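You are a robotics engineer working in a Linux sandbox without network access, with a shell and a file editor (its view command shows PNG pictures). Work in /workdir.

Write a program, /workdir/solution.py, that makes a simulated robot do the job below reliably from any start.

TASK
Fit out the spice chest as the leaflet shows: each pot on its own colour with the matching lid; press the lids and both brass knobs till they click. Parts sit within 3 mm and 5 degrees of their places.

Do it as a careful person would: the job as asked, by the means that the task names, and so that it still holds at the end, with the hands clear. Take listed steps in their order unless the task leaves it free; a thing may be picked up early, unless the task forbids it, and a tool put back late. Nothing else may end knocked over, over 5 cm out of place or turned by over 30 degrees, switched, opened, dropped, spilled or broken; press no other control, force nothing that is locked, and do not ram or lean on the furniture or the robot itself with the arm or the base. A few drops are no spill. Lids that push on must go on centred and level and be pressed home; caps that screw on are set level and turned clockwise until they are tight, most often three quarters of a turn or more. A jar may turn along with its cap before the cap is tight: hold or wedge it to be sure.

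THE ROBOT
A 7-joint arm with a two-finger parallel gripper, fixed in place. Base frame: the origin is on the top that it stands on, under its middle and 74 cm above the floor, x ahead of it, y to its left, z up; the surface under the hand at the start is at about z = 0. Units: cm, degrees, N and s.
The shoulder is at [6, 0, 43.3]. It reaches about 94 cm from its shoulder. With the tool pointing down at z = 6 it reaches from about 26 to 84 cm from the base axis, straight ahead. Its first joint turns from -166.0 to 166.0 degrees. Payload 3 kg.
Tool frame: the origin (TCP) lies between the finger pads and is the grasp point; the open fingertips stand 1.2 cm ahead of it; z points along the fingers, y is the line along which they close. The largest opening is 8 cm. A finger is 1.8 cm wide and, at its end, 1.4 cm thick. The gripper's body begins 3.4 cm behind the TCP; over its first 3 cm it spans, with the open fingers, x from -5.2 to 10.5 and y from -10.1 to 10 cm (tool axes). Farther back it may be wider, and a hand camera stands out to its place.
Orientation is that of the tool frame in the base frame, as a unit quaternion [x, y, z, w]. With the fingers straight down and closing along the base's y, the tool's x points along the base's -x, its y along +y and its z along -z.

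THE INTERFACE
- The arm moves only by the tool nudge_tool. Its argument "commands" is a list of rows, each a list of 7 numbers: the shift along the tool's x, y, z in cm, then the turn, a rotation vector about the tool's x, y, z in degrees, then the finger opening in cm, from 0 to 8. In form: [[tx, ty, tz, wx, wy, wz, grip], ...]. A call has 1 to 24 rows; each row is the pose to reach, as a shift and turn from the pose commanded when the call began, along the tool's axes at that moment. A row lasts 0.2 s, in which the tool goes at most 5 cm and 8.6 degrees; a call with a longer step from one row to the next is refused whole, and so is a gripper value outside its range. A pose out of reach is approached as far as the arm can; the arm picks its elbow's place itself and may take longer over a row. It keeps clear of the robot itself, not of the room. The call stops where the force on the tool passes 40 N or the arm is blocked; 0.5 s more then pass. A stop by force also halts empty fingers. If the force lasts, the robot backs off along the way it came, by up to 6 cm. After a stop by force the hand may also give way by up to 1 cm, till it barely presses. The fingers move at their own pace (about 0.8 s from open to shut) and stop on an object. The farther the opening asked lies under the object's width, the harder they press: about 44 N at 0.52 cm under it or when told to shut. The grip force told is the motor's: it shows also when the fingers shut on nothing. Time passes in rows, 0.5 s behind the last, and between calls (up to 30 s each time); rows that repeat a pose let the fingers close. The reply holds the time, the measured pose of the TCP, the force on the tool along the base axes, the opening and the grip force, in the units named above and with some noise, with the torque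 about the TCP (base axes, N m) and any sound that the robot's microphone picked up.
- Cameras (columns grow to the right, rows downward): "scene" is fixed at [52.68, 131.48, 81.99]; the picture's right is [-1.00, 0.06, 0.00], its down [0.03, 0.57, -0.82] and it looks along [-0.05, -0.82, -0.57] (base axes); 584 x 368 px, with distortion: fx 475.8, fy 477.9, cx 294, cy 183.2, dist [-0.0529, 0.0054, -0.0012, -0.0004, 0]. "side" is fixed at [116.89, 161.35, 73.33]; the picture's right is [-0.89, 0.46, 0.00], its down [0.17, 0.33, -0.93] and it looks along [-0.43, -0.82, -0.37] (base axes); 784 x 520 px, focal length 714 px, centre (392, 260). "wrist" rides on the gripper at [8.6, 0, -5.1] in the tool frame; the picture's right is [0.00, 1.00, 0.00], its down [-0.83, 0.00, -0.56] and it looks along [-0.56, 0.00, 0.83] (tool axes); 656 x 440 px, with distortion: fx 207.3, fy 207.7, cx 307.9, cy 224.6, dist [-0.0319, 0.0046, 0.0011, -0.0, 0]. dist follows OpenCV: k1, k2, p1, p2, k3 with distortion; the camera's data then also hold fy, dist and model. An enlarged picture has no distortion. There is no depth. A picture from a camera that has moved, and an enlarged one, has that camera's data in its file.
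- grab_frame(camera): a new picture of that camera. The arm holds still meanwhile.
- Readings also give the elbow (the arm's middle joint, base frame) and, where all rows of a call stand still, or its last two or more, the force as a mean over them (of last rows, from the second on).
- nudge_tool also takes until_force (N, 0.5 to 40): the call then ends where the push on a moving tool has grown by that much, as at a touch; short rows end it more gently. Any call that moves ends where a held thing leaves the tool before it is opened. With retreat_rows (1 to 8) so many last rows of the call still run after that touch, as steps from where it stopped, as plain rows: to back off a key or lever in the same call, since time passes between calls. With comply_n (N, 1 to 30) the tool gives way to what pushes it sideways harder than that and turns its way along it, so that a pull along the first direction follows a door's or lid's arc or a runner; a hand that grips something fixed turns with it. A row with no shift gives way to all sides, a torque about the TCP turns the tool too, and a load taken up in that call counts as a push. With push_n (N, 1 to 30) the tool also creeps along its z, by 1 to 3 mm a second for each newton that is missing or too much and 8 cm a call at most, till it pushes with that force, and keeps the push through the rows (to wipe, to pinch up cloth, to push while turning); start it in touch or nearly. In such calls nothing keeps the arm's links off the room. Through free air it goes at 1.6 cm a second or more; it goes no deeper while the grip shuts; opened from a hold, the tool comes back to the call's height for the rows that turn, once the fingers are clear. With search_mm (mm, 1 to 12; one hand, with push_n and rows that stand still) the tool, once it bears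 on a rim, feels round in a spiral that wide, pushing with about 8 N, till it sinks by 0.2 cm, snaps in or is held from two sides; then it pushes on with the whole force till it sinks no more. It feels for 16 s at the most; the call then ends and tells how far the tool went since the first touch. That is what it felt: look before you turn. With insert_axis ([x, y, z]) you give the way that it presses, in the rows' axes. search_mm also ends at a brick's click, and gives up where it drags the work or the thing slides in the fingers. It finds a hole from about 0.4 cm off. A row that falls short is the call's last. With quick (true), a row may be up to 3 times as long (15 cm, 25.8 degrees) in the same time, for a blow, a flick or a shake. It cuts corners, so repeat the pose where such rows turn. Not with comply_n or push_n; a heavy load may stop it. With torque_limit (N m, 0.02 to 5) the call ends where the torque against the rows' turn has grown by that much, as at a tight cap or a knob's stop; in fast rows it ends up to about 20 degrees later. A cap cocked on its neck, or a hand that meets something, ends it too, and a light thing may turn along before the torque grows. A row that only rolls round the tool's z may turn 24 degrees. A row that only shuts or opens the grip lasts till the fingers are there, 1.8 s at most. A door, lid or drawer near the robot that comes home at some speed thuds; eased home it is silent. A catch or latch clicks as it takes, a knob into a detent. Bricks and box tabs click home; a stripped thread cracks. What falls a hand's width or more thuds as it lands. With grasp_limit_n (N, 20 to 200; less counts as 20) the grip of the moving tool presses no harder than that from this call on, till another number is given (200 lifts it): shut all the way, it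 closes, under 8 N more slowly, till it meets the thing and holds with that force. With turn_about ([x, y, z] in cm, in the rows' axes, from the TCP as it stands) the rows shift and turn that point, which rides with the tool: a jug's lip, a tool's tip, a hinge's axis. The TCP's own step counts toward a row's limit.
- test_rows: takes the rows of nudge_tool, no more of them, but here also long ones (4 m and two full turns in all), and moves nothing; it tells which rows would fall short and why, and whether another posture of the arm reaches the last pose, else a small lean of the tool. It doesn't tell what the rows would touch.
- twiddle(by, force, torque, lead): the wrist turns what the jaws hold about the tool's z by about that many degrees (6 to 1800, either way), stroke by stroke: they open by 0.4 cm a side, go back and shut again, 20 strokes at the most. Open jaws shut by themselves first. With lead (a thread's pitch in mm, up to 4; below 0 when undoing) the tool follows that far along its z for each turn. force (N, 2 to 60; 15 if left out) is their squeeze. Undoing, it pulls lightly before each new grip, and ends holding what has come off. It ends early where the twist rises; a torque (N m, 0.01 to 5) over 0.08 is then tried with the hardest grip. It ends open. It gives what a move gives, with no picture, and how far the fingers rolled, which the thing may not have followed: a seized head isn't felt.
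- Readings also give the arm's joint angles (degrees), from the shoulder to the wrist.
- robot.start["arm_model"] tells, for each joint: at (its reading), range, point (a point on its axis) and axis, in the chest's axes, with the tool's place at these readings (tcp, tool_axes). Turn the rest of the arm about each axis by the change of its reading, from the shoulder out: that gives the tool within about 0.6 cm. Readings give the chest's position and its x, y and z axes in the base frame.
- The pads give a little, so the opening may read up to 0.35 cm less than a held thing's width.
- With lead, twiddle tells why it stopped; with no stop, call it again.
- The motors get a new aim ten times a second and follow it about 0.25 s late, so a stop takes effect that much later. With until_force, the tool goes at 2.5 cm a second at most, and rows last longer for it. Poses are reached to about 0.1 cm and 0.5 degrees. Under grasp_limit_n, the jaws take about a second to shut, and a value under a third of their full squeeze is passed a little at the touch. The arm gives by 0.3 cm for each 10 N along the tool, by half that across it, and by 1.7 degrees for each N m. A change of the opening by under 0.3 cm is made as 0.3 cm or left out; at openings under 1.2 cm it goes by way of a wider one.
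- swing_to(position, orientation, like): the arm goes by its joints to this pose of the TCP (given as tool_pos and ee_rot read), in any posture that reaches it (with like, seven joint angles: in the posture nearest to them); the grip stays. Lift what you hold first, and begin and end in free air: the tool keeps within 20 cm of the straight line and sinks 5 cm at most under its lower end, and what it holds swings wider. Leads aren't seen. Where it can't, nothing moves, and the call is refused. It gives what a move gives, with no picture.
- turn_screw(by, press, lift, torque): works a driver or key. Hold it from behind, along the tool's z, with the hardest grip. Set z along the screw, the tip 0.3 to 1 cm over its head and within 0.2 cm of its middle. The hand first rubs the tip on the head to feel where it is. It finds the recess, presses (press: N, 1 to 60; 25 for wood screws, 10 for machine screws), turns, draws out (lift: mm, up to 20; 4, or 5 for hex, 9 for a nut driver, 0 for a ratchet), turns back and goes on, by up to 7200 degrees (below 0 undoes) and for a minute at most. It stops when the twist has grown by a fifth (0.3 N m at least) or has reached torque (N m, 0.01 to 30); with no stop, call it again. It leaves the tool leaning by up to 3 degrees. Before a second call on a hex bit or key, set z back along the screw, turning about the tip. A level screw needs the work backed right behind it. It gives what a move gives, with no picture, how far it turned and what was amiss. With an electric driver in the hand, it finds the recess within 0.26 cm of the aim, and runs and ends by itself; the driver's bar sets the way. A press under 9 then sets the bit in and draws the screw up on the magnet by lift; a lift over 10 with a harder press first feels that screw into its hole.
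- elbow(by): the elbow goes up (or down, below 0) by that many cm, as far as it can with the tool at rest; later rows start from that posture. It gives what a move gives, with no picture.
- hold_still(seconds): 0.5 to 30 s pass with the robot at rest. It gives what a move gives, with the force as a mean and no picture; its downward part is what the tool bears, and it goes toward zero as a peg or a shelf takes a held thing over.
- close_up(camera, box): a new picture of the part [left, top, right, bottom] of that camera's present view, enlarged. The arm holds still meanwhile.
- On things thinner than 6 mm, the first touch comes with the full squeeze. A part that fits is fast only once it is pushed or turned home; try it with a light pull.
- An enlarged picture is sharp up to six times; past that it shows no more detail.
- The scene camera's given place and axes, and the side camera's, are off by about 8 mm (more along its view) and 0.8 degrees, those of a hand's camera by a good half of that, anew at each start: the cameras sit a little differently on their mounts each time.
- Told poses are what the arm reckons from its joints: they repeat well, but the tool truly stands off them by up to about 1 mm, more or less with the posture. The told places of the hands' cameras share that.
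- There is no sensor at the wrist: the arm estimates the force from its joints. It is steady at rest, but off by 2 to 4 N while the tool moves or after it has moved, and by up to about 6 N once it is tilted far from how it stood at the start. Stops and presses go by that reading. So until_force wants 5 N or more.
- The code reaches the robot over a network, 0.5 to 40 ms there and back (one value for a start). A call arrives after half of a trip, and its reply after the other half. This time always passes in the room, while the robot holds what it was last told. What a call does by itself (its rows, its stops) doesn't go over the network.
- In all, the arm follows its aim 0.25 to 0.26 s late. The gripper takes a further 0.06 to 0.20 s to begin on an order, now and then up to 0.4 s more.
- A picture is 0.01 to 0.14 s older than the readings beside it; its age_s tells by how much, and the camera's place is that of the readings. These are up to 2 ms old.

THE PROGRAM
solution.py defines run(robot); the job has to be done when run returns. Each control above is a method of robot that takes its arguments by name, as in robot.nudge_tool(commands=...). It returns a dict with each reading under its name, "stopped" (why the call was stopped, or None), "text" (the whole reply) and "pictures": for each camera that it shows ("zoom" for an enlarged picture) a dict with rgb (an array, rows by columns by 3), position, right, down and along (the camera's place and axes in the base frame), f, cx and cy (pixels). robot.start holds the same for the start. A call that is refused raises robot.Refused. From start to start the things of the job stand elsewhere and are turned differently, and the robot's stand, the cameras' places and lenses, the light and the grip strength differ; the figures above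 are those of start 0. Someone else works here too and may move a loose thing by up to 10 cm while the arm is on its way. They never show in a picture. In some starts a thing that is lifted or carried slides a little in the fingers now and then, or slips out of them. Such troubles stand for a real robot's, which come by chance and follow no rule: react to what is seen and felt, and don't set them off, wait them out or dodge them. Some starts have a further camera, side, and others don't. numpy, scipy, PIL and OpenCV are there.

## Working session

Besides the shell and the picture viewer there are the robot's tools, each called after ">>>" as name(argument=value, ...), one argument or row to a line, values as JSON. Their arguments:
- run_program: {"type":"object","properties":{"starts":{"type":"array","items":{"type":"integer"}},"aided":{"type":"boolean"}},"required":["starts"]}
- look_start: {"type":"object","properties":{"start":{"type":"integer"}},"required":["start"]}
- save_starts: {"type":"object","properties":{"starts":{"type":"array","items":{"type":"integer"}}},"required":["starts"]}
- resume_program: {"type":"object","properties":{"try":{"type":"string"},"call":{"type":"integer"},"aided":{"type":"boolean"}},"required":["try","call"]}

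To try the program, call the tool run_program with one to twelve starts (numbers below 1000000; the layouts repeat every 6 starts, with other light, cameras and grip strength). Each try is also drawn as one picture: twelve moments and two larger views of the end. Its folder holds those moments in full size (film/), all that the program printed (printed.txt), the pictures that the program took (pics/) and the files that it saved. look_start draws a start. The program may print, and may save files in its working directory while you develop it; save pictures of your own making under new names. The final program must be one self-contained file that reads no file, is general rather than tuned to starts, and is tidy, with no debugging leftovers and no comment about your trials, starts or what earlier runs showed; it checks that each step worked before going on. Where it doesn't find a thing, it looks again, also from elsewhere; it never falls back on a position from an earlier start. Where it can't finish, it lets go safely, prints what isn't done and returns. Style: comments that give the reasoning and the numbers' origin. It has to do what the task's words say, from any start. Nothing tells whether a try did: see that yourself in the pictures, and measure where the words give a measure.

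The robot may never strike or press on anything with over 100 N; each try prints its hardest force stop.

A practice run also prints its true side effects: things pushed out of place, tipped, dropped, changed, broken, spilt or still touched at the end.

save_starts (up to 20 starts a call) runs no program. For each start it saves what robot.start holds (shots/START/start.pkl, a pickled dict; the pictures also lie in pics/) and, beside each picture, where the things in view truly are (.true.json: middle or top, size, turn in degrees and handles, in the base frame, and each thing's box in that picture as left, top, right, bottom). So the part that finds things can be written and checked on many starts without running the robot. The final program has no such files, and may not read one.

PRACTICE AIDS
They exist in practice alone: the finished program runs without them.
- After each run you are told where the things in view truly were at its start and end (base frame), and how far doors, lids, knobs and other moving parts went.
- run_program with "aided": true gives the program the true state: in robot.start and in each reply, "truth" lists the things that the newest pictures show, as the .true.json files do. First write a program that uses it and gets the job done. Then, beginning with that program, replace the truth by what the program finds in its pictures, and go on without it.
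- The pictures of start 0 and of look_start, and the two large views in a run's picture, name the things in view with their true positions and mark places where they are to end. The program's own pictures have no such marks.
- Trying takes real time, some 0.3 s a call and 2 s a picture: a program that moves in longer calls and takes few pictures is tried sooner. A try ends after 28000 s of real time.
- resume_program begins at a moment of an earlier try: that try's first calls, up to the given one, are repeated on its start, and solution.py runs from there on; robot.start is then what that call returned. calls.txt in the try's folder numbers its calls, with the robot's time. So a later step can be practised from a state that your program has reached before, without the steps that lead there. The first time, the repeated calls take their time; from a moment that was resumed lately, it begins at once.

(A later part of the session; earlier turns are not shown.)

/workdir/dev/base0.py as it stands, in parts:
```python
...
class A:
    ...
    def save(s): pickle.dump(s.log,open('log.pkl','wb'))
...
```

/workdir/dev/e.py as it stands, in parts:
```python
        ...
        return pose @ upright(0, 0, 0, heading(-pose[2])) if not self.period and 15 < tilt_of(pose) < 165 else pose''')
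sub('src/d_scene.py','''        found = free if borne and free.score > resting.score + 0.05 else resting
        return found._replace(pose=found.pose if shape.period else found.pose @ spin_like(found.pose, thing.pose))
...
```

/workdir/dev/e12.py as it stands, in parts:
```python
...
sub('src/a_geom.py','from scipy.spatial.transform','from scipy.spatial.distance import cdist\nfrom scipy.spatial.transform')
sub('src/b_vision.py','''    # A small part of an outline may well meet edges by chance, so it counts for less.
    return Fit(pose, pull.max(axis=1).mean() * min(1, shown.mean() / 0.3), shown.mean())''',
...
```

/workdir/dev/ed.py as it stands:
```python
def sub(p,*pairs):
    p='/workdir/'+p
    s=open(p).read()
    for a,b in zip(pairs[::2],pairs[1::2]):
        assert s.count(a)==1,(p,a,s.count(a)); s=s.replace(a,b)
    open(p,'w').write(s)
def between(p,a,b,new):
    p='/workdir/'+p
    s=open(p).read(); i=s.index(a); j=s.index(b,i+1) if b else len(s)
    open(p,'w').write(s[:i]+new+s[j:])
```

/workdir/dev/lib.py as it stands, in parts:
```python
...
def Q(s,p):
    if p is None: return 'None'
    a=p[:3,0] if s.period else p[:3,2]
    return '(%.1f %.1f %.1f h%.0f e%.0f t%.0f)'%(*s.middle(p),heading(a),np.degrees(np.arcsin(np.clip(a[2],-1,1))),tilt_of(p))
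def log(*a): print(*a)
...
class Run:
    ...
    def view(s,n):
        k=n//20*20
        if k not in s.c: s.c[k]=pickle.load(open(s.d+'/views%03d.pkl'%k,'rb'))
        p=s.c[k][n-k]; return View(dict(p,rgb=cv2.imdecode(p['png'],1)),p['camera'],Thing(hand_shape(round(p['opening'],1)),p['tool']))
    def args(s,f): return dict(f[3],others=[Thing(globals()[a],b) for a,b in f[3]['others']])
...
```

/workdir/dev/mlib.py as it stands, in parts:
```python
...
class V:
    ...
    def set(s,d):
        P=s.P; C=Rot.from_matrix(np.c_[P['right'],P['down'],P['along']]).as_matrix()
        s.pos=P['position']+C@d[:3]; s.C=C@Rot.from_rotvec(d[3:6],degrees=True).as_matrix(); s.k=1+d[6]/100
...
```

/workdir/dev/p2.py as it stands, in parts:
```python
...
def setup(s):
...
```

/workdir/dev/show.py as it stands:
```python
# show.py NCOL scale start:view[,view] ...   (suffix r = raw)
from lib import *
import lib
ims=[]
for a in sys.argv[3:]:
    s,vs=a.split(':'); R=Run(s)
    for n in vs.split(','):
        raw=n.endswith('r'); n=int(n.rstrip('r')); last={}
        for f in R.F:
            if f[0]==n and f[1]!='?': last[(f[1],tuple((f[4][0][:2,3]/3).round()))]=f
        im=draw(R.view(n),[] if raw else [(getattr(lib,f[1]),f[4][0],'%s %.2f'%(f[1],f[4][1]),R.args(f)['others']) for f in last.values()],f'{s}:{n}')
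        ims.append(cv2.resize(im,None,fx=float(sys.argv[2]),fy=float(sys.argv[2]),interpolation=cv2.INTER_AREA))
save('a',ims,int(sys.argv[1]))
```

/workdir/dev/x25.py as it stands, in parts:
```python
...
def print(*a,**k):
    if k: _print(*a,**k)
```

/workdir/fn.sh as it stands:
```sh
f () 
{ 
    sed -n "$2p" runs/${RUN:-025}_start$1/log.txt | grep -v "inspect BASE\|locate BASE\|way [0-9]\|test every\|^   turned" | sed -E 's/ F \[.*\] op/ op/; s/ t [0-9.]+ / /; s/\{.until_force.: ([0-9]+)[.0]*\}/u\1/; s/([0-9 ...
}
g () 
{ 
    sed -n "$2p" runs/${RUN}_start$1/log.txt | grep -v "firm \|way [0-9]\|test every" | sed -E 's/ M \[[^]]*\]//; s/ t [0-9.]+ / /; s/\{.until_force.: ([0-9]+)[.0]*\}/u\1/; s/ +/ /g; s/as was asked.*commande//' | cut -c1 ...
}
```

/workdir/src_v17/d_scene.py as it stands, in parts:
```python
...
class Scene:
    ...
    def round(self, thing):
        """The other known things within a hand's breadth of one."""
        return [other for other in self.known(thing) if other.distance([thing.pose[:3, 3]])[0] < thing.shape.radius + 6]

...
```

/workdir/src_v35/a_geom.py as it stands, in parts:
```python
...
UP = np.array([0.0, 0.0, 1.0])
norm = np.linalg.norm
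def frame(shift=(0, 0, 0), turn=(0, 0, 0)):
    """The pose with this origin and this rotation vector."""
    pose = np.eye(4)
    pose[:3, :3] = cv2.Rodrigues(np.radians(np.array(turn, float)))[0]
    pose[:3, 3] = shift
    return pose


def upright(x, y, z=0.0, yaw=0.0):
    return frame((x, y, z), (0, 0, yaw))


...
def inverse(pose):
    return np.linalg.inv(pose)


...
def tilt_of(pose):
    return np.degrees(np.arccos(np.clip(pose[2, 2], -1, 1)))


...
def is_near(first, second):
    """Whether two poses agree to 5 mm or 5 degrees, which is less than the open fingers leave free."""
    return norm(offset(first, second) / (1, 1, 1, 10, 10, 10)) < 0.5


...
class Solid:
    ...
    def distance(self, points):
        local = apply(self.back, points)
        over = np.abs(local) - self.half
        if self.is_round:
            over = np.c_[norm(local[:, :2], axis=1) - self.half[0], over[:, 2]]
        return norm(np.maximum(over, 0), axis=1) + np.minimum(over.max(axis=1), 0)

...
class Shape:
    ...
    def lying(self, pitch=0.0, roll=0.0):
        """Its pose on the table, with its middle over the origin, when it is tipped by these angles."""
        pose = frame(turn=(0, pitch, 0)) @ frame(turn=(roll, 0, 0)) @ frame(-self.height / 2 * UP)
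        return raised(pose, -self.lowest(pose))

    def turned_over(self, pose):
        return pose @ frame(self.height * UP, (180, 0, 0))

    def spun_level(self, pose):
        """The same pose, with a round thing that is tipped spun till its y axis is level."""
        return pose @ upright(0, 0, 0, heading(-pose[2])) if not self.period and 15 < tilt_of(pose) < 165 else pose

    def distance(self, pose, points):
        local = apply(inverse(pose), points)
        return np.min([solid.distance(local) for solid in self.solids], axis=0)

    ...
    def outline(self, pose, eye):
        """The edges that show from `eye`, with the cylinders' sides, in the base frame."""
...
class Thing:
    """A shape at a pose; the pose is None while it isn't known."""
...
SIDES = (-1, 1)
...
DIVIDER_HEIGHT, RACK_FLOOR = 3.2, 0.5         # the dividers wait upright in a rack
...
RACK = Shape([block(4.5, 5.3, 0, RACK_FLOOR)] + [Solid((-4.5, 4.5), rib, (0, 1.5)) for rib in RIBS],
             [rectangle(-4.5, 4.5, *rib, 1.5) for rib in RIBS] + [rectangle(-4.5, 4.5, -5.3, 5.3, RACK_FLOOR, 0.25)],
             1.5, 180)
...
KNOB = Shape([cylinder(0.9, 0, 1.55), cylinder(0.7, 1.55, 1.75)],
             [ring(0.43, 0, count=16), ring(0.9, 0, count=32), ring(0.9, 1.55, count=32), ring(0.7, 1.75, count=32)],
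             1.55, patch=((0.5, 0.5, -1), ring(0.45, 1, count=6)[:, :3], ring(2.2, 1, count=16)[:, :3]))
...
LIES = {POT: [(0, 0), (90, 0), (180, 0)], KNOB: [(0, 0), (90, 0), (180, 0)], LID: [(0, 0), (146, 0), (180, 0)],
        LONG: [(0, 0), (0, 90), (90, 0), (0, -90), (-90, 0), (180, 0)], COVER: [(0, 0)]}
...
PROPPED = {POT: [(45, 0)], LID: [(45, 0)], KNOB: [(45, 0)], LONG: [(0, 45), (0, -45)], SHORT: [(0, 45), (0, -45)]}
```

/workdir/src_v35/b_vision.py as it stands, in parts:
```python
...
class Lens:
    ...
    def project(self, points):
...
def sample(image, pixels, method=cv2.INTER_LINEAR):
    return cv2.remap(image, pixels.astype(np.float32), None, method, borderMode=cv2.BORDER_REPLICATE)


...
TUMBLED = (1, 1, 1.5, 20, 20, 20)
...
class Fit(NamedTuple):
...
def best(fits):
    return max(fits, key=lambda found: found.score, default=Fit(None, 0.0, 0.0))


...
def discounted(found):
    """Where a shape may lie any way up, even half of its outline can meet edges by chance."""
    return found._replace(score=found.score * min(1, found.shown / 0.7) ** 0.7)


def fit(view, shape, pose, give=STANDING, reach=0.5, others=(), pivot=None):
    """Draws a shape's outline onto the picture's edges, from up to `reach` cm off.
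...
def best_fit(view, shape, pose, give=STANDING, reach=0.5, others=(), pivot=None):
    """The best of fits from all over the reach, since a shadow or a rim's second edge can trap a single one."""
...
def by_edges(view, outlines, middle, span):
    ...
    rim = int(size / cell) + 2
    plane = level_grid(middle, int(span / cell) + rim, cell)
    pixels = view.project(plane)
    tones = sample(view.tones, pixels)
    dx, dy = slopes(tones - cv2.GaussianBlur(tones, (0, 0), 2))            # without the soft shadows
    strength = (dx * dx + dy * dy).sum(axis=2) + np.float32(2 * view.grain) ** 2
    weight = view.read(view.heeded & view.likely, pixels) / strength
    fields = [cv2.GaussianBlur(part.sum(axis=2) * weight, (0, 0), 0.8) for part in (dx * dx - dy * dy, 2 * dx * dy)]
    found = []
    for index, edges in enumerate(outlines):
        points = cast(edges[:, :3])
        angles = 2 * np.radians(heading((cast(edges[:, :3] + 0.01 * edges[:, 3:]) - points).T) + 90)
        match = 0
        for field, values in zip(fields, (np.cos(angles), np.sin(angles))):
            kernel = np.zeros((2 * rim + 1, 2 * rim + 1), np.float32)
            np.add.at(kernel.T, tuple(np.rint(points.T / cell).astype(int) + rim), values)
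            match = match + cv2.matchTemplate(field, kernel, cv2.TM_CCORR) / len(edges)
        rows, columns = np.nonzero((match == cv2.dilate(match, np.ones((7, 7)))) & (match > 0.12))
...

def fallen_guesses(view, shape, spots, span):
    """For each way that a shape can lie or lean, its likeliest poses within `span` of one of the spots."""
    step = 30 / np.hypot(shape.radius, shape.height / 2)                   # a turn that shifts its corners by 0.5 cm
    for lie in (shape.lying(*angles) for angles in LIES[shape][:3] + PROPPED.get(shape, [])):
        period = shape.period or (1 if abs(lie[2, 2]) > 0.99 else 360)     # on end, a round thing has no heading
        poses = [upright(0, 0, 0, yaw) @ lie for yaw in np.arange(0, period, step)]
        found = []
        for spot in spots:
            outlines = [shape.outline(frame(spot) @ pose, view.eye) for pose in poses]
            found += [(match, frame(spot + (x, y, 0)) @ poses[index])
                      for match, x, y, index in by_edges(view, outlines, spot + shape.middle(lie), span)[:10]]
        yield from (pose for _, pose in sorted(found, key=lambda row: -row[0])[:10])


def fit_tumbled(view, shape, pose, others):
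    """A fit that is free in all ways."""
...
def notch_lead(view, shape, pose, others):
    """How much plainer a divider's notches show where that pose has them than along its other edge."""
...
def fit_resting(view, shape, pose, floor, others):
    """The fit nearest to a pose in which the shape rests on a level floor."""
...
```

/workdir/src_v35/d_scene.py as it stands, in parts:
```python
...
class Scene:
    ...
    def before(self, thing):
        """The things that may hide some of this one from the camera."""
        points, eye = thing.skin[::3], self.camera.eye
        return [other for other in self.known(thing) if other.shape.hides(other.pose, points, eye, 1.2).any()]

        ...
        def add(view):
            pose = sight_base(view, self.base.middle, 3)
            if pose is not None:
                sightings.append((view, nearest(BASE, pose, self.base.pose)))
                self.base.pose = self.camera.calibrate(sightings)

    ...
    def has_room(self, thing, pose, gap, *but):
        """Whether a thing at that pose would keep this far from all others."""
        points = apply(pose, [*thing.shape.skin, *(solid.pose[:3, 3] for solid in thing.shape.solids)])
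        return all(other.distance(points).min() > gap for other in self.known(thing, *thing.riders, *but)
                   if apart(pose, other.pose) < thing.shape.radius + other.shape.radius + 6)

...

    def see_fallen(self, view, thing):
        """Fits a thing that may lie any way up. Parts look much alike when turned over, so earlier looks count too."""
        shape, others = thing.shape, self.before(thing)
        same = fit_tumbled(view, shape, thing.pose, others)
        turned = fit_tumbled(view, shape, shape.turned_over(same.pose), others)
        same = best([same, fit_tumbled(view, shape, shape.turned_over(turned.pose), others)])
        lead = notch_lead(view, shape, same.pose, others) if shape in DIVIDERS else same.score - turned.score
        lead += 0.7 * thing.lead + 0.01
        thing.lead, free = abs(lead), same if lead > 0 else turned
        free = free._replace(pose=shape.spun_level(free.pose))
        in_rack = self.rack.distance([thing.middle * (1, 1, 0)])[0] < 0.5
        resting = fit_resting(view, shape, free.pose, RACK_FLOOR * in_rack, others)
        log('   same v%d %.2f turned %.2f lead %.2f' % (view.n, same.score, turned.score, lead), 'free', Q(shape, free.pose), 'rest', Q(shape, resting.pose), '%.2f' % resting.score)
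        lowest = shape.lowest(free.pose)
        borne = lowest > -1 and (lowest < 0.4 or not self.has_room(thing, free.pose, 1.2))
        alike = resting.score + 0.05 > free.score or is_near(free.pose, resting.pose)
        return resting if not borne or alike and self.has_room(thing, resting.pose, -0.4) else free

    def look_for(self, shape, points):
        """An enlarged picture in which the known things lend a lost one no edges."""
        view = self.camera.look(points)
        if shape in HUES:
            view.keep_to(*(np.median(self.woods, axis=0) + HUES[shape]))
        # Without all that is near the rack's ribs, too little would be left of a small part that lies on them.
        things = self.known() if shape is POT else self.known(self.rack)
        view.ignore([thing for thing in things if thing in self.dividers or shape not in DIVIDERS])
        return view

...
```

View /workdir/runs/039_start66/film.png

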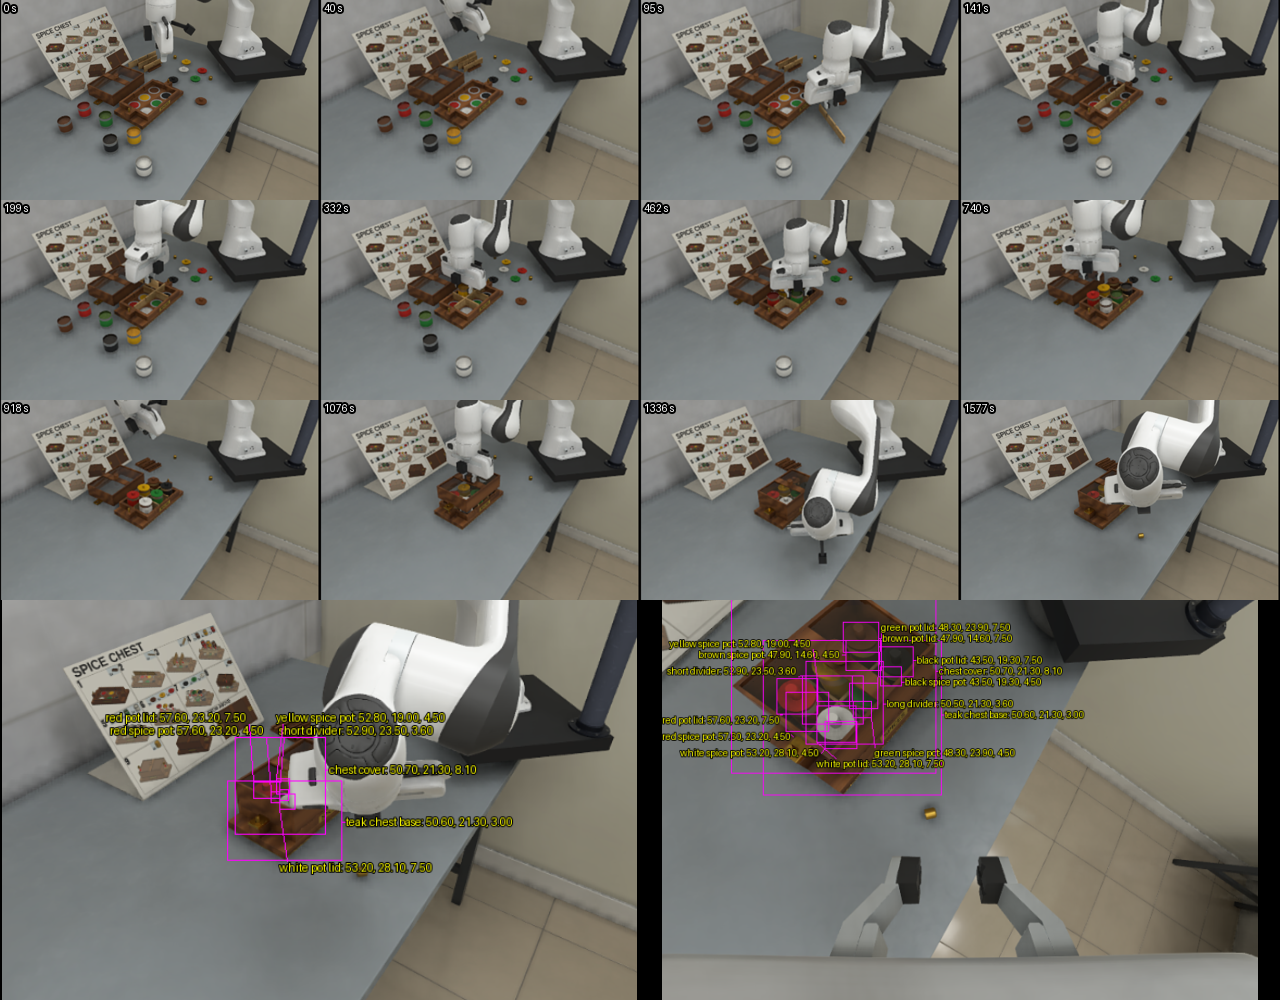

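```bash
cd /workdir; export RUN=039; . ./fn.sh; f 66 1163,1400 150 | grep -v "inspect\|follow_rack\|locate COVER\|nudge\|swing\|RACK\|elbow" | head -60; python3 dev/show.py 4 0.45 039_start66:401r,404r,409r,411r,412r,413r,414r,418r 2>&1 | tail -1
```

```text
 same v411 0.6 turned 0.6 lead 0.0 free (42.8 42.2 0.9 h-95 e66 t24) rest (42.8 42.1 0.9 h15 e90 t0) 0.54
PLAN second knob (42.8 42.5 0.1 y-94.9 t23.6) 1.8 (42.9 42.1 0.0 y-120.0 t0.0) (43.0 42.2 1.4 y60.0 l24.0) (42.7 42.0 1.5 y85.0 l0.4)
 fit v412 review KNOB (43.0 42.3 0.1 y-99.9 t23.6) s0.2 v1.0 d [ 0.2 0.2 0.1 2. 0. -4.57]
 same v413 0.6 turned 0.5 lead 0.0 free (42.9 41.7 1.3 h-90 e-41 t131) rest (43.0 42.0 0.9 h-91 e-0 t90) 0.46
 same v414 0.7 turned 0.6 lead 0.1 free (43.1 42.4 -0.1 h-89 e-35 t125) rest (43.1 41.6 0.9 h-88 e-0 t90) 0.46
TROUBLE second knob things aren't as they were last seen (42.8 42.1 8.5 y85.1 l0.3) 3.08
PLAN second knob (43.1 42.5 0.8 y-88.4 l-90.0) 15.1 (38.1 37.2 0.3 y-120.0 t25.0) (38.2 37.3 1.7 y60.0 l53.0) (43.1 41.2 1.5 y91.6 l-12.0)
 same v418 0.6 turned 0.7 lead 0.0 free (42.9 42.9 -0.2 h-91 e-49 t139) rest (42.9 41.6 0.9 h-147 e-90 t180) 0.49
TROUBLE second knob things aren't as they were last seen (43.1 39.7 8.3 y91.5 l-12.0) 3.08
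PLAN second knob (42.9 41.5 1.7 y-91.1 l-0.0) 54.5 (43.6 41.7 1.4 y150.0 l-65.0) (43.4 41.8 1.4 y-36.5 l38.9) (42.9 41.4 1.6 y73.9 l-24.0)
 fit v421 review KNOB (42.9 41.6 1.7 y-91.1 l-0.0) s0.3 v1.0 d [ 0.0 -0.0 -0. -0. -0. 0.01]
 same v422 0.6 turned 0.6 lead 0.0 free (42.9 42.1 0.9 h-89 e-60 t150) rest (43.0 41.7 0.9 h14 e-90 t180) 0.43
 same v423 0.6 turned 0.6 lead 0.0 free (43.0 41.6 1.0 h-86 e-59 t149) rest (43.0 41.7 0.9 h-25 e-90 t180) 0.44
TROUBLE second knob things aren't as they were last seen (42.1 38.7 7.9 y74.0 l-24.1) 3.08
PLAN second knob (42.9 42.0 1.7 y-86.3 l-31.2) 45.3 (43.6 41.6 0.8 y150.0 t90.0) (43.5 41.8 1.6 y-30.0 l28.9) (42.9 41.3 2.0 y80.7 l-29.4)
 fit v426 review KNOB (42.8 41.7 1.7 y-85.4 l-31.2) s0.4 v1.0 d [-0.2 -0.1 0.1 -0.4 -0. -0.78]
 same v427 0.6 turned 0.6 lead 0.0 free (43.0 41.8 1.0 h-88 e-64 t154) rest (43.0 41.8 0.9 h18 e-90 t180) 0.45
 same v428 0.6 turned 0.6 lead 0.0 free (43.0 41.4 0.9 h-92 e-52 t142) rest (43.0 41.4 0.9 h-62 e-90 t180) 0.50
PLAN second knob (43.0 41.9 1.6 y-91.7 l-37.7) 45.3 (43.6 41.6 0.8 y150.0 t90.0) (43.5 41.8 1.8 y-30.0 l28.9) (42.9 41.0 2.0 y76.3 l-22.9)
 fit v429 review KNOB (42.9 41.8 1.6 y-98.5 l-37.7) s0.4 v1.0 d [-0.0 -0.0 0.0 4.1 0. 5.34]
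 same v430 0.6 turned 0.6 lead 0.0 free (43.0 41.6 1.1 h-89 e-58 t148) rest (43.0 41.6 0.9 h-38 e-90 t180) 0.44
 same v431 0.6 turned 0.6 lead 0.0 free (43.0 41.5 1.1 h-87 e-57 t147) rest (43.1 41.7 0.9 h-23 e-90 t180) 0.45
PLAN second knob (42.9 42.0 1.8 y-86.6 l-32.7) 45.3 (43.6 41.6 0.8 y150.0 t90.0) (43.5 41.8 1.6 y-30.0 l28.9) (42.9 41.2 2.0 y80.7 l-27.9)
 fit v432 review KNOB (42.8 41.6 1.8 y-85.0 l-32.7) s0.4 v1.0 d [-0.2 -0.1 0.1 -0.8 -0. -1.37]
 same v433 0.6 turned 0.7 lead -0.0 free (43.5 43.2 0.1 h90 e62 t28) rest (43.0 41.8 0.9 h-3 e90 t0) 0.49
 same v434 0.6 turned 0.6 lead 0.0 free (43.0 41.7 0.8 h87 e62 t28) rest (43.0 41.6 0.9 h150 e90 t0) 0.50
TROUBLE second knob things aren't as they were last seen (41.5 38.1 8.1 y80.6 l-27.8) 3.08
PLAN second knob (43.0 41.2 -0.0 y86.6 t28.2) 2.5 (42.9 42.0 0.0 y-120.0 t0.0) (43.0 42.2 1.6 y-120.0 l-18.0) (43.0 41.8 1.5 y86.6 l10.2)
 fit v437 review KNOB (43.0 41.4 -0.0 y94.6 t28.2) s0.3 v1.0 d [ 0.1 0. 0.1 -3.7 -0. 7.07]
 same v438 0.6 turned 0.6 lead 0.0 free (43.0 41.8 1.6 h91 e26 t64) rest (43.0 42.2 0.9 h90 e-0 t90) 0.48
 same v439 0.7 turned 0.6 lead 0.1 free (43.1 42.4 0.1 h91 e26 t64) rest (42.9 41.8 0.9 h91 e-0 t90) 0.50
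TROUBLE second knob things aren't as they were last seen (43.0 43.1 8.3 y86.6 l10.4) 3.08
PLAN second knob (42.9 40.9 0.8 y91.1 l-90.0) 5.7 (43.0 42.2 0.2 y-120.0 t15.0) (43.2 42.6 1.7 y60.0 l45.0) (42.9 42.3 1.6 y-88.9 l-30.0)
 fit v442 review KNOB (43.0 41.4 0.8 y95.4 t90.0) s0.4 v1.0 d [ 0. -0.0 0.5 -4.3 -0. 0. ]
 same v443 0.7 turned 0.6 lead 0.1 free (43.1 40.9 -0.1 h90 e-59 t149) rest (42.9 42.4 0.9 h60 e-90 t180) 0.55
 same v444 0.6 turned 0.6 lead 0.1 free (42.9 42.7 0.9 h88 e-58 t148) rest (42.9 42.6 0.9 h-136 e-90 t180) 0.54
TROUBLE second knob things aren't as they were last seen (42.9 45.7 7.7 y-89.1 l-29.8) 3.08
PLAN second knob (42.9 42.1 1.6 y88.3 l-32.3) 44.7 (43.6 41.6 0.8 y150.0 t90.0) (43.2 41.8 1.5 y150.0 l-12.0) (42.9 43.0 1.6 y88.3 l45.7)
 fit v447 review KNOB (42.9 41.8 1.6 y91.8 l-32.3) s0.3 v1.0 d [ 0.2 -0.0 -0.1 -1.8 0. -2.93]
 same v448 0.6 turned 0.6 lead 0.1 free (43.0 41.8 -0.2 h91 e-12 t102) rest (42.9 42.2 0.9 h91 e-0 t90) 0.52
 same v449 0.6 turned 0.6 lead 0.0 free (42.9 42.2 1.5 h90 e-21 t111) rest (43.0 42.1 0.9 h91 e0 t90) 0.51
TROUBLE second knob things aren't as they were last seen (43.0 48.1 6.5 y88.4 l45.8) 3.08
PLAN second knob (42.9 41.1 0.8 y91.2 t90.0) 5.6 (43.0 42.2 0.2 y-120.0 t15.0) (43.2 42.5 1.7 y60.0 l45.0) (42.9 42.5 1.6 y-88.7 l-30.0)
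 fit v452 review KNOB (42.9 41.5 0.8 y94.1 t90.0) s0.4 v1.0 d [-0. -0.0 0.3 -2.8 -0. 0. ]
 same v453 0.6 turned 0.6 lead 0.0 free (42.9 42.8 1.0 h88 e-61 t151) rest (42.9 42.5 0.9 h18 e-90 t180) 0.54
 same v454 0.7 turned 0.6 lead 0.1 free (42.9 42.6 0.9 h90 e-60 t150) rest (42.9 42.5 0.9 h52 e-90 t180) 0.54
TROUBLE second knob things aren't as they were last seen (42.8 46.0 7.7 y-88.9 l-30.2) 3.08
PLAN second knob (42.8 42.1 1.6 y89.7 l-29.9) 44.9 (43.6 41.5 0.8 y150.0 t90.0) (43.6 41.6 1.7 y150.0 l-17.4) (42.9 42.9 2.0 y76.7 l42.5)
 fit v457 review KNOB (42.9 41.8 1.6 y96.1 l-29.9) s0.3 v1.0 d [ 0.2 -0.0 -0.1 -3.2 0. -5.55]
 same v458 0.6 turned 0.6 lead 0.1 free (43.2 42.3 2.4 h92 e-12 t102) rest (42.8 42.3 0.9 h91 e0 t90) 0.52
 same v459 0.6 turned 0.6 lead 0.1 free (42.8 42.0 0.4 h91 e-6 t96) rest (43.0 42.1 0.9 h91 e0 t90) 0.50
TROUBLE second knob things aren't as they were last seen (44.6 47.4 7.0 y76.9 l42.6) 3.08
real 3317 cpu 660 views 460
```

View /workdir/pics/a.png

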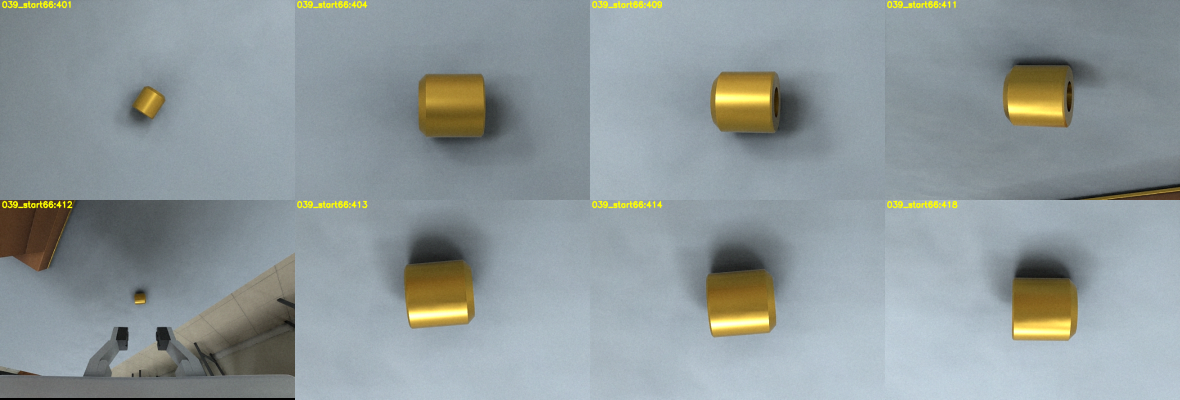

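```bash
cd /workdir; cat dev/show.py; cat dev/x25.py; cat dev/x22.py
```

```text
# show.py NCOL scale start:view[,view] ...   (suffix r = raw)
from lib import *
import lib
ims=[]
for a in sys.argv[3:]:
    s,vs=a.split(':'); R=Run(s)
    for n in vs.split(','):
        raw=n.endswith('r'); n=int(n.rstrip('r')); last={}
        for f in R.F:
            if f[0]==n and f[1]!='?': last[(f[1],tuple((f[4][0][:2,3]/3).round()))]=f
        im=draw(R.view(n),[] if raw else [(getattr(lib,f[1]),f[4][0],'%s %.2f'%(f[1],f[4][1]),R.args(f)['others']) for f in last.values()],f'{s}:{n}')
        ims.append(cv2.resize(im,None,fx=float(sys.argv[2]),fy=float(sys.argv[2]),interpolation=cv2.INTER_AREA))
save('a',ims,int(sys.argv[1]))
# experiment: dividers, then each knob is let fall into the rack twice and fetched back
def _run(robot):
    job=Job(robot); S,H,A=job.scene,job.hand,job.scene.arm
    rng=np.random.default_rng(int(time.time()*1e6)%1000000)
    job.prepare(); S.survey()
    job.order=[*S.dividers,S.cover,*S.knobs]
    todo={k:2 for k in S.knobs}; bring=H.bring_over
    def b(anchor):
        th=H.load
        if todo.get(th):
            todo[th]-=1; r=S.rack.pose
            for _ in range(3000):
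                p=r@frame((rng.uniform(-2,2),rng.choice([2,-2])+rng.uniform(-.5,.5),2.8))@upright(0,0,0,rng.uniform(0,360))@frame(turn=rng.uniform(20,60)*toward(rng.uniform(0,360)))@frame(-.87*UP)
                g=p@inverse(H.hold)
                if is_handy(g) and job.planner.effort(th,g,3.2)<5: break
            H.travel(g@BACK); A.move(g); A.set_grip(3.2); log('DROP',th.name,P(p),'#%d'%robot.n); A.move(g@BACK); A.set_grip(0); H.feel_hold()
        bring(anchor)
    H.bring_over=b
    for k in S.knobs:
        try: job.work(); res='STUCK'
        except Missing as e: res='MISSING '+str(e)
        th=job.next_part()
        if th is None: break
        log('RESULT',th.name,res,P(th.pose),'#%d'%robot.n)
        job.leave(); H.load=None; job.shaken=False; job.order.remove(th); S.parts.remove(th)
        if th.pose is None: S.things.remove(th)
    job.leave()
def print(*a,**k):
    if k: _print(*a,**k)
RATE={'divider':.8,'pot':.5,'lid':.4,'cover':.5,'knob':.6}
def _run(robot):
    job=Job(robot); S,H,A=job.scene,job.hand,job.scene.arm
    rng=np.random.default_rng(int(time.time()*1e6)%1000000)
    todo={t:max(0,rng.uniform(-.7,1)) for t in job.order if rng.random()<RATE[t.name.split()[-1]]}
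    swing=A.swing; dropped={}
    def sw(pose,joints=None):
        th=H.load
        if th in todo and joints is not None:
            f=todo.pop(th); j=A.joints+f*(joints-A.joints)
            if f: swing(A.forward(j)[0],j)
            for _ in range(50):
                g=frame(A.aim[:3,3],rng.uniform(0,8 if th is S.cover else 25 if th.shape.period else 50)*toward(rng.uniform(0,360)))@frame(-A.aim[:3,3])@A.aim
                if job.planner.crowding(th,g,5)<.3 and A.strain(g)<3 and S.has_room(th,g@H.hold,.5): A.move(g); break
            A.set_grip(H.plan.opening); log('DROP',th.name,'f%.2f'%f,P(A.pose@H.hold),'#%d'%robot.n); A.set_grip(0); dropped[th]=robot.n
            return False
        return swing(pose,joints)
    A.swing=sw
    for _ in range(6):
        try: job.work(); res='STUCK'
        except Missing as e: res='MISSING '+str(e)
        th=job.next_part()
        if th is None: break
        log('RESULT',th.name,res,P(th.pose),'#%d'%robot.n)
        job.leave(); H.load=None; job.shaken=False
        for t in {th,*S.missing()}:
            gone=[t]+[l for l,p in job.unpressed.items() if p is t]+(S.knobs if t is S.cover else [])
            job.order=[o for o in job.order if o not in gone]
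            if t in S.parts: S.parts.remove(t)
            if t.pose is None:
                S.things.remove(t)
                for k in (S.pots,S.lids):
                    for c in [c for c in k if k[c] is t]: del k[c]
    log('SUMMARY',[(t.name,t in S.fitted) for t in dropped])
    job.leave()
def print(*a,**k):
    if k: _print(*a,**k)
```

```bash
cd /workdir/dev; cat > n2.py <<'EOF'
from lib import *
import lib,os
def ft(view,shape,pose,others,mode):
    def improved(found, starts):
        fits = [found] + [fit(view, shape, start, TUMBLED, 0.6, others, pivot) for start in starts]
        return max((fit(view, shape, rough.pose, TUMBLED, 0.2, others, pivot) for rough in fits), key=lambda fine: discounted(fine).score)
    pivot, middle = upright(*shape.middle(pose)), frame(shape.height / 2 * UP)
    f0 = improved(best_fit(view, shape, pose, TUMBLED, 0.6, others, pivot), ())
    tilt=lambda found: improved(found, [shape.spun_level(found.pose) @ middle @ frame(turn=(0, pitch, 0)) @ inverse(middle) @ frame(shift * UP) for pitch in (-40, -20, 20, 40) for shift in (-0.4, 0, 0.4)])
    old=tilt(f0)
    def quarter(found):
        c=shape.middle(found.pose); s=(c-view.eye)/norm(c-view.eye)
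        return improved(found,[frame(c,s*a)@frame(-c)@found.pose for a in (90,-90)])
    def lies(found):
        c=shape.middle(found.pose)
        L=[upright(*c,yaw)@frame(turn=(0,p,0))@inverse(middle) for p,_ in LIES[shape] for yaw in (range(0,360,20) if p%180 else (0,))]
        return improved(found,[l for l in L if l[:3,2]@pose[:3,2]>-.3])
    return old,quarter(old),lies(old)
D=[]
for d in sorted(glob.glob('/workdir/runs/0[23]*')):
    if os.path.exists(d+'/fits.pkl') and d.split('/')[-1]>'022':
        R=Run(d.split('/')[-1]); seen=set()
        for f in R.F:
            if f[5]=='tumbled' and f[1] in('KNOB','POT','LID') and f[0] not in seen:
                seen.add(f[0])
                if f[4][1]>.5 and f[4][2]>.6: D.append((d.split('/')[-1],f))
if __name__=='__main__':
    print(len(D),Counter(f[1] for _,f in D)); out=[]; R=None
    for d,f in D[int(sys.argv[1])::2]:
        if R is None or not R.d.endswith(d): R=Run(d)
        try: oth=R.args(f)['others']
        except KeyError: oth=[]
        oth=[o for o in oth if o.shape is not RACK or d>'032']
        out.append((d,f[0],f[1],[tuple(r) for r in ft(R.view(f[0]),getattr(lib,f[1]),f[2],oth,0)]))
    pickle.dump(out,open('n2_%s.pkl'%sys.argv[1],'wb'))
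EOF
export OMP_NUM_THREADS=1 OPENBLAS_NUM_THREADS=1; time (python3 n2.py 0 & python3 n2.py 1; wait)
```

```text
450 Counter({'KNOB': 399, 'POT': 40, 'LID': 11})
450 Counter({'KNOB': 399, 'POT': 40, 'LID': 11})
real	2m35.529s
user	5m5.402s
sys	0m2.134s
```

```bash
cd /workdir/dev; cat > n3.py <<'EOF'
from lib import *
import lib
O=sorted(pickle.load(open('n2_0.pkl','rb'))+pickle.load(open('n2_1.pkl','rb')),key=lambda o:o[:2])
print(Counter((o[0][:3],o[2]) for o in O))
n=Counter()
for d,v,sh,rs in O:
    s=[discounted(Fit(*r)).score for r in rs]; ang=[np.degrees(np.arccos(np.clip(r[0][:3,2]@rs[0][0][:3,2],-1,1))) for r in rs]
    if max(s)-s[0]>.02:
        n[d]+=1
        if n[d]<=(9 if '66' in d else 3): print(d[:3],d[9:],v,sh,' | '.join('%.2f t%.0f a%.0f'%(a,tilt_of(r[0]),b) for a,r,b in zip(s,rs,ang)))
print(n)
EOF
python3 n3.py
```

```text
Counter({('032', 'KNOB'): 133, ('033', 'KNOB'): 124, ('039', 'KNOB'): 66, ('034', 'KNOB'): 36, ('027', 'KNOB'): 22, ('028', 'KNOB'): 14, ('027', 'POT'): 13, ('039', 'POT'): 13, ('030', 'POT'): 8, ('026', 'LID'): 4, ('030', 'KNOB'): 4, ('028', 'POT'): 3, ('028', 'LID'): 3, ('034', 'POT'): 3, ('039', 'LID'): 3, ('025', 'LID'): 1})
025 11 71 LID 0.88 t0 a0 | 0.88 t0 a0 | 0.90 t0 a0
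030 28 194 POT 0.77 t5 a0 | 0.81 t6 a2 | 0.82 t6 a2
032 41 141 KNOB 0.94 t2 a0 | 0.97 t1 a3 | 0.97 t1 a3
032 41 212 KNOB 0.58 t90 a0 | 0.61 t119 a90 | 0.58 t90 a0
032 41 219 KNOB 0.61 t95 a0 | 0.67 t102 a90 | 0.67 t102 a90
032 48 193 KNOB 0.59 t89 a0 | 0.64 t74 a90 | 0.61 t110 a90
032 48 241 KNOB 0.53 t83 a0 | 0.64 t129 a90 | 0.53 t83 a0
032 48 289 KNOB 0.51 t97 a0 | 0.55 t57 a94 | 0.51 t97 a0
032 49 198 KNOB 0.64 t94 a0 | 0.67 t94 a0 | 0.67 t94 a0
032 49 381 KNOB 0.51 t87 a0 | 0.55 t87 a1 | 0.55 t87 a1
032 49 415 KNOB 0.62 t7 a0 | 0.80 t2 a5 | 0.88 t0 a7
032 50 197 KNOB 0.70 t85 a0 | 0.71 t85 a0 | 0.74 t91 a90
033 48 168 KNOB 0.69 t90 a0 | 0.73 t90 a90 | 0.74 t90 a90
033 50 353 KNOB 0.59 t9 a0 | 0.59 t10 a2 | 0.61 t83 a89
034 55 357 KNOB 0.50 t65 a0 | 0.56 t108 a90 | 0.53 t100 a82
034 55 397 KNOB 0.90 t3 a0 | 0.90 t3 a0 | 0.93 t1 a2
039 64 298 KNOB 0.91 t0 a0 | 0.90 t0 a0 | 0.94 t0 a0
039 66 404 KNOB 0.63 t99 a0 | 0.73 t89 a90 | 0.67 t89 a90
039 66 405 KNOB 0.65 t109 a0 | 0.66 t95 a89 | 0.74 t89 a90
039 66 409 KNOB 0.67 t108 a0 | 0.76 t91 a89 | 0.76 t91 a90
039 66 411 KNOB 0.65 t24 a0 | 0.68 t89 a90 | 0.80 t91 a89
039 66 413 KNOB 0.52 t69 a0 | 0.51 t71 a2 | 0.68 t89 a90
039 66 414 KNOB 0.63 t126 a0 | 0.69 t91 a90 | 0.74 t88 a90
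039 66 418 KNOB 0.65 t139 a0 | 0.70 t90 a88 | 0.69 t91 a88
039 66 422 KNOB 0.64 t150 a0 | 0.64 t150 a0 | 0.85 t90 a90
039 66 423 KNOB 0.62 t149 a0 | 0.63 t149 a0 | 0.85 t90 a92
039 68 168 POT 0.75 t13 a0 | 0.90 t13 a7 | 0.90 t6 a7
039 72 319 KNOB 0.64 t69 a0 | 0.73 t88 a90 | 0.75 t88 a90
039 72 331 KNOB 0.48 t120 a0 | 0.70 t90 a86 | 0.57 t90 a83
Counter({'039_start66': 24, '032_start48': 14, '032_start41': 4, '032_start49': 3, '034_start55': 2, '039_start72': 2, '025_start11': 1, '030_start28': 1, '032_start50': 1, '033_start48': 1, '033_start50': 1, '039_start64': 1, '039_start68': 1})
```

```bash
cd /workdir/dev; cat > n4.py <<'EOF'
from lib import *
import lib
O={o[:2]:o for o in pickle.load(open('n2_0.pkl','rb'))+pickle.load(open('n2_1.pkl','rb'))}
ims=[]
for d,v in [('039_start66',404),('039_start66',413),('039_start66',418),('039_start72',319),('039_start72',331),('034_start55',357),('032_start41',219),('033_start48',168)]:
    _,_,sh,rs=O[d,v]; V=Run(d).view(v); c=V.project(KNOB.middle(rs[0][0])).astype(int); h=int(1.6*V.focal[0]/norm(V.eye-rs[0][0][:3,3]))
    for r in rs:
        im=np.clip(V.rgb*1.2,0,255).astype(np.uint8); im=cv2.resize(cv2.getRectSubPix(im,(2*h,2*h),(float(c[0]),float(c[1]))),(200,200),interpolation=cv2.INTER_CUBIC)
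        for u in (V.project(KNOB.outline(r[0],V.eye)[:,:3])-c)*100/h+99.5: cv2.circle(im,(int(round(u[0])),int(round(u[1]))),1,(0,0,255),-1)
        cv2.putText(im,'%d %.2f t%.0f'%(v,r[1],tilt_of(r[0])),(2,14),0,.5,(255,0,0),1); ims.append(im)
save('a',ims,6)
EOF
python3 n4.py
```

```text
(no output)
```

View /workdir/pics/a.png

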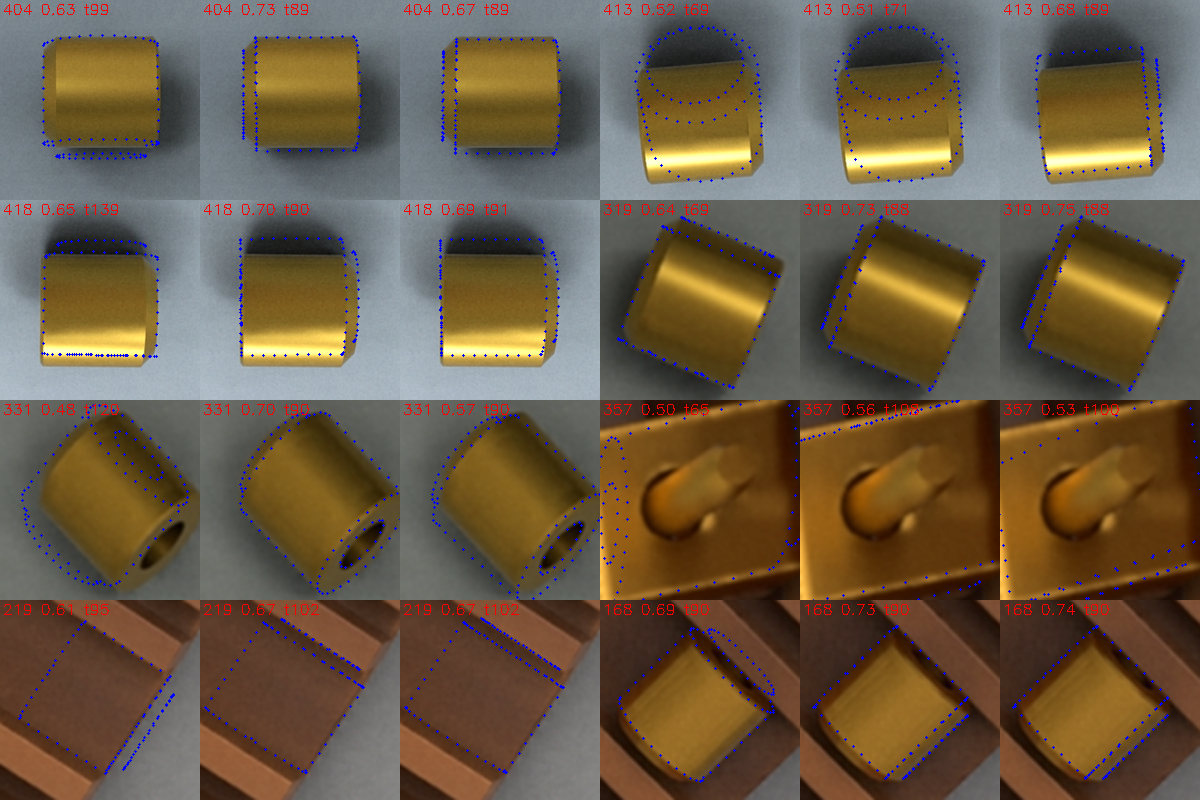

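```bash
cd /workdir/dev; cat > n5.py <<'EOF'
from lib import *
import lib
O={o[:2]:o for o in pickle.load(open('n2_0.pkl','rb'))+pickle.load(open('n2_1.pkl','rb'))}
ims=[]
for d,v,k in [('039_start66',404,1),('039_start66',422,2),('039_start66',409,2)]:
    V=Run(d).view(v); r=fit_resting(V,KNOB,O[d,v][3][k][0],0,()); p=r.pose
    ax=p[:3,2]; s=KNOB.middle(p)-V.eye; u=np.cross(ax,s); u/=norm(u)
    a,b=np.meshgrid(np.arange(-.3,2.1,.006),np.arange(-1.2,1.2,.006)); pts=p[:3,3]+a[...,None]*ax+b[...,None]*u
    im=np.clip(sample(V.rgb,V.project(pts),cv2.INTER_CUBIC)*1.3,0,255).astype(np.uint8)
    for z,rr in ((0,.9),(1.55,.9),(1.75,.7),(0,.8),(.1,.9)):
        for sg in SIDES: cv2.circle(im,(round((z+.3)/.006),round((sg*rr+1.2)/.006)),2,(255,0,0),-1)
    cv2.putText(im,'%d %.2f ang %.0f'%(v,r.score,np.degrees(np.arccos(ax@s/norm(s)))),(2,14),0,.5,(255,0,0),1); ims.append(im)
save('a',ims,3)
EOF
python3 n5.py
```

```text
(no output)
```

View /workdir/pics/a.png

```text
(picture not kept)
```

```bash
cd /workdir/dev; python3 - <<'EOF'
from ed import *
between('src/d_scene.py','    def see_fallen(','    def look_for(','''    def see_fallen(self, view, thing):
        """Fits a thing that may lie any way up. Parts look much alike when turned over, so earlier looks count too."""
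        shape, others = thing.shape, self.before(thing)
        floor = RACK_FLOOR * (self.rack.distance([thing.middle * (1, 1, 0)])[0] < 0.5)
        same = fit_tumbled(view, shape, thing.pose, others)
        if shape is KNOB:
            # From the side it looks square, so a fit can be a quarter turn out.
            rest = best(fit_resting(view, shape, frame(thing.middle - shape.middle(lie)) @ lie, floor, others)
                        for angles in LIES[shape] for lie in headings(shape, shape.lying(*angles)))
            if rest.score + 0.05 > same.score and abs(rest.pose[:3, 2] @ same.pose[:3, 2]) < 0.7:
                same, thing.lead = fit_tumbled(view, shape, rest.pose, others), 0.0
        turned = fit_tumbled(view, shape, shape.turned_over(same.pose), others)
        same = best([same, fit_tumbled(view, shape, shape.turned_over(turned.pose), others)])
        lead = notch_lead(view, shape, same.pose, others) if shape in DIVIDERS else same.score - turned.score
        lead += 0.7 * thing.lead + 0.01
        thing.lead, free = abs(lead), same if lead > 0 else turned
        free = free._replace(pose=shape.spun_level(free.pose))
        resting = fit_resting(view, shape, free.pose, floor, others)
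        log('   same v%d %.2f turned %.2f lead %.2f' % (view.n, same.score, turned.score, lead), 'free', Q(shape, free.pose), 'rest', Q(shape, resting.pose), '%.2f' % resting.score)
        lowest = shape.lowest(free.pose)
        borne = lowest > -1 and (lowest < 0.4 and shape is not KNOB or not self.has_room(thing, free.pose, 1.2))
        alike = resting.score + 0.05 > free.score or is_near(free.pose, resting.pose)
        return resting if not borne or alike and self.has_room(thing, resting.pose, -0.4) else free

''')
between('src/b_vision.py','def fallen_guesses(','        found = []\n        for spot in spots:','''def headings(shape, lie):
    """A lying pose at all headings, in steps that shift its corners by 0.5 cm. On end, a round thing has but one."""
    period = shape.period or (1 if abs(lie[2, 2]) > 0.99 else 360)
    return [upright(0, 0, 0, yaw) @ lie for yaw in np.arange(0, period, 30 / np.hypot(shape.radius, shape.height / 2))]


def fallen_guesses(view, shape, spots, span):
    """For each way that a shape can lie or lean, its likeliest poses within `span` of one of the spots."""
    for lie in (shape.lying(*angles) for angles in LIES[shape][:3] + PROPPED.get(shape, [])):
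''')
sub('src/b_vision.py','''        found = []
        for spot in spots:''','''        poses, found = headings(shape, lie), []
        for spot in spots:''')
EOF
cat > n6.py <<'EOF'
from n2 import *
from p2 import setup
lib.log=lambda *a:0
job,S=setup(0); out=[]; R=None
for d,f in [x for x in D if x[1][1]=='KNOB' and (tilt_of(x[1][4][0])>8 or x[1][4][1]<.8) and x[0][:3]!='032'][int(sys.argv[1])::2]:
    if R is None or not R.d.endswith(d): R=Run(d)
    try: oth=R.args(f)['others']
    except KeyError: oth=[]
    oth=[o for o in oth if o.shape is not RACK or d>'032']
    S.things=oth; S.rack=next((o for o in oth if o.shape is RACK),Thing(RACK,upright(0,300))); S.before=lambda t:oth
    t=time.time(); r=S.see_fallen(R.view(f[0]),Thing(KNOB,f[2])); out.append((d,f[0],tuple(r),f[4],time.time()-t))
pickle.dump(out,open('n6_%s.pkl'%sys.argv[1],'wb'))
EOF
cat > n7.py <<'EOF'
from lib import *
O=sorted(pickle.load(open('n6_0.pkl','rb'))+pickle.load(open('n6_1.pkl','rb')),key=lambda o:o[:2]); print(len(O),np.mean([o[4] for o in O]))
ims=[];R=None;W=150
for d,v,r,old,t in [o for o in O if eval(sys.argv[1])]:
    if R is None or not R.d.endswith(d): R=Run(d)
    V=R.view(v); c=V.project(KNOB.middle(r[0])).astype(int); h=int(1.6*V.focal[0]/norm(V.eye-r[0][:3,3]))
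    im=np.clip(V.rgb*1.2,0,255).astype(np.uint8); im=cv2.resize(cv2.getRectSubPix(im,(2*h,2*h),(float(c[0]),float(c[1]))),(W,W),interpolation=cv2.INTER_CUBIC)
    for u in (V.project(KNOB.outline(r[0],V.eye)[:,:3])-c)*W/2/h+W/2-.5: cv2.circle(im,(int(round(u[0])),int(round(u[1]))),1,(0,0,255),-1)
    cv2.putText(im,'%s:%d %.2f t%.0f'%(d[9:],v,r[1],tilt_of(r[0])),(2,12),0,.42,(255,255,255),1); ims.append(im)
print(len(ims)); save('a',ims[:63],9)
EOF
export OMP_NUM_THREADS=1 OPENBLAS_NUM_THREADS=1; time (python3 n6.py 0 & python3 n6.py 1; wait); python3 n7.py "o[0][:3]!='033'"
```

```text
98 3.6920045881855246
49
real	3m2.769s
user	6m0.546s
sys	0m1.077s
```

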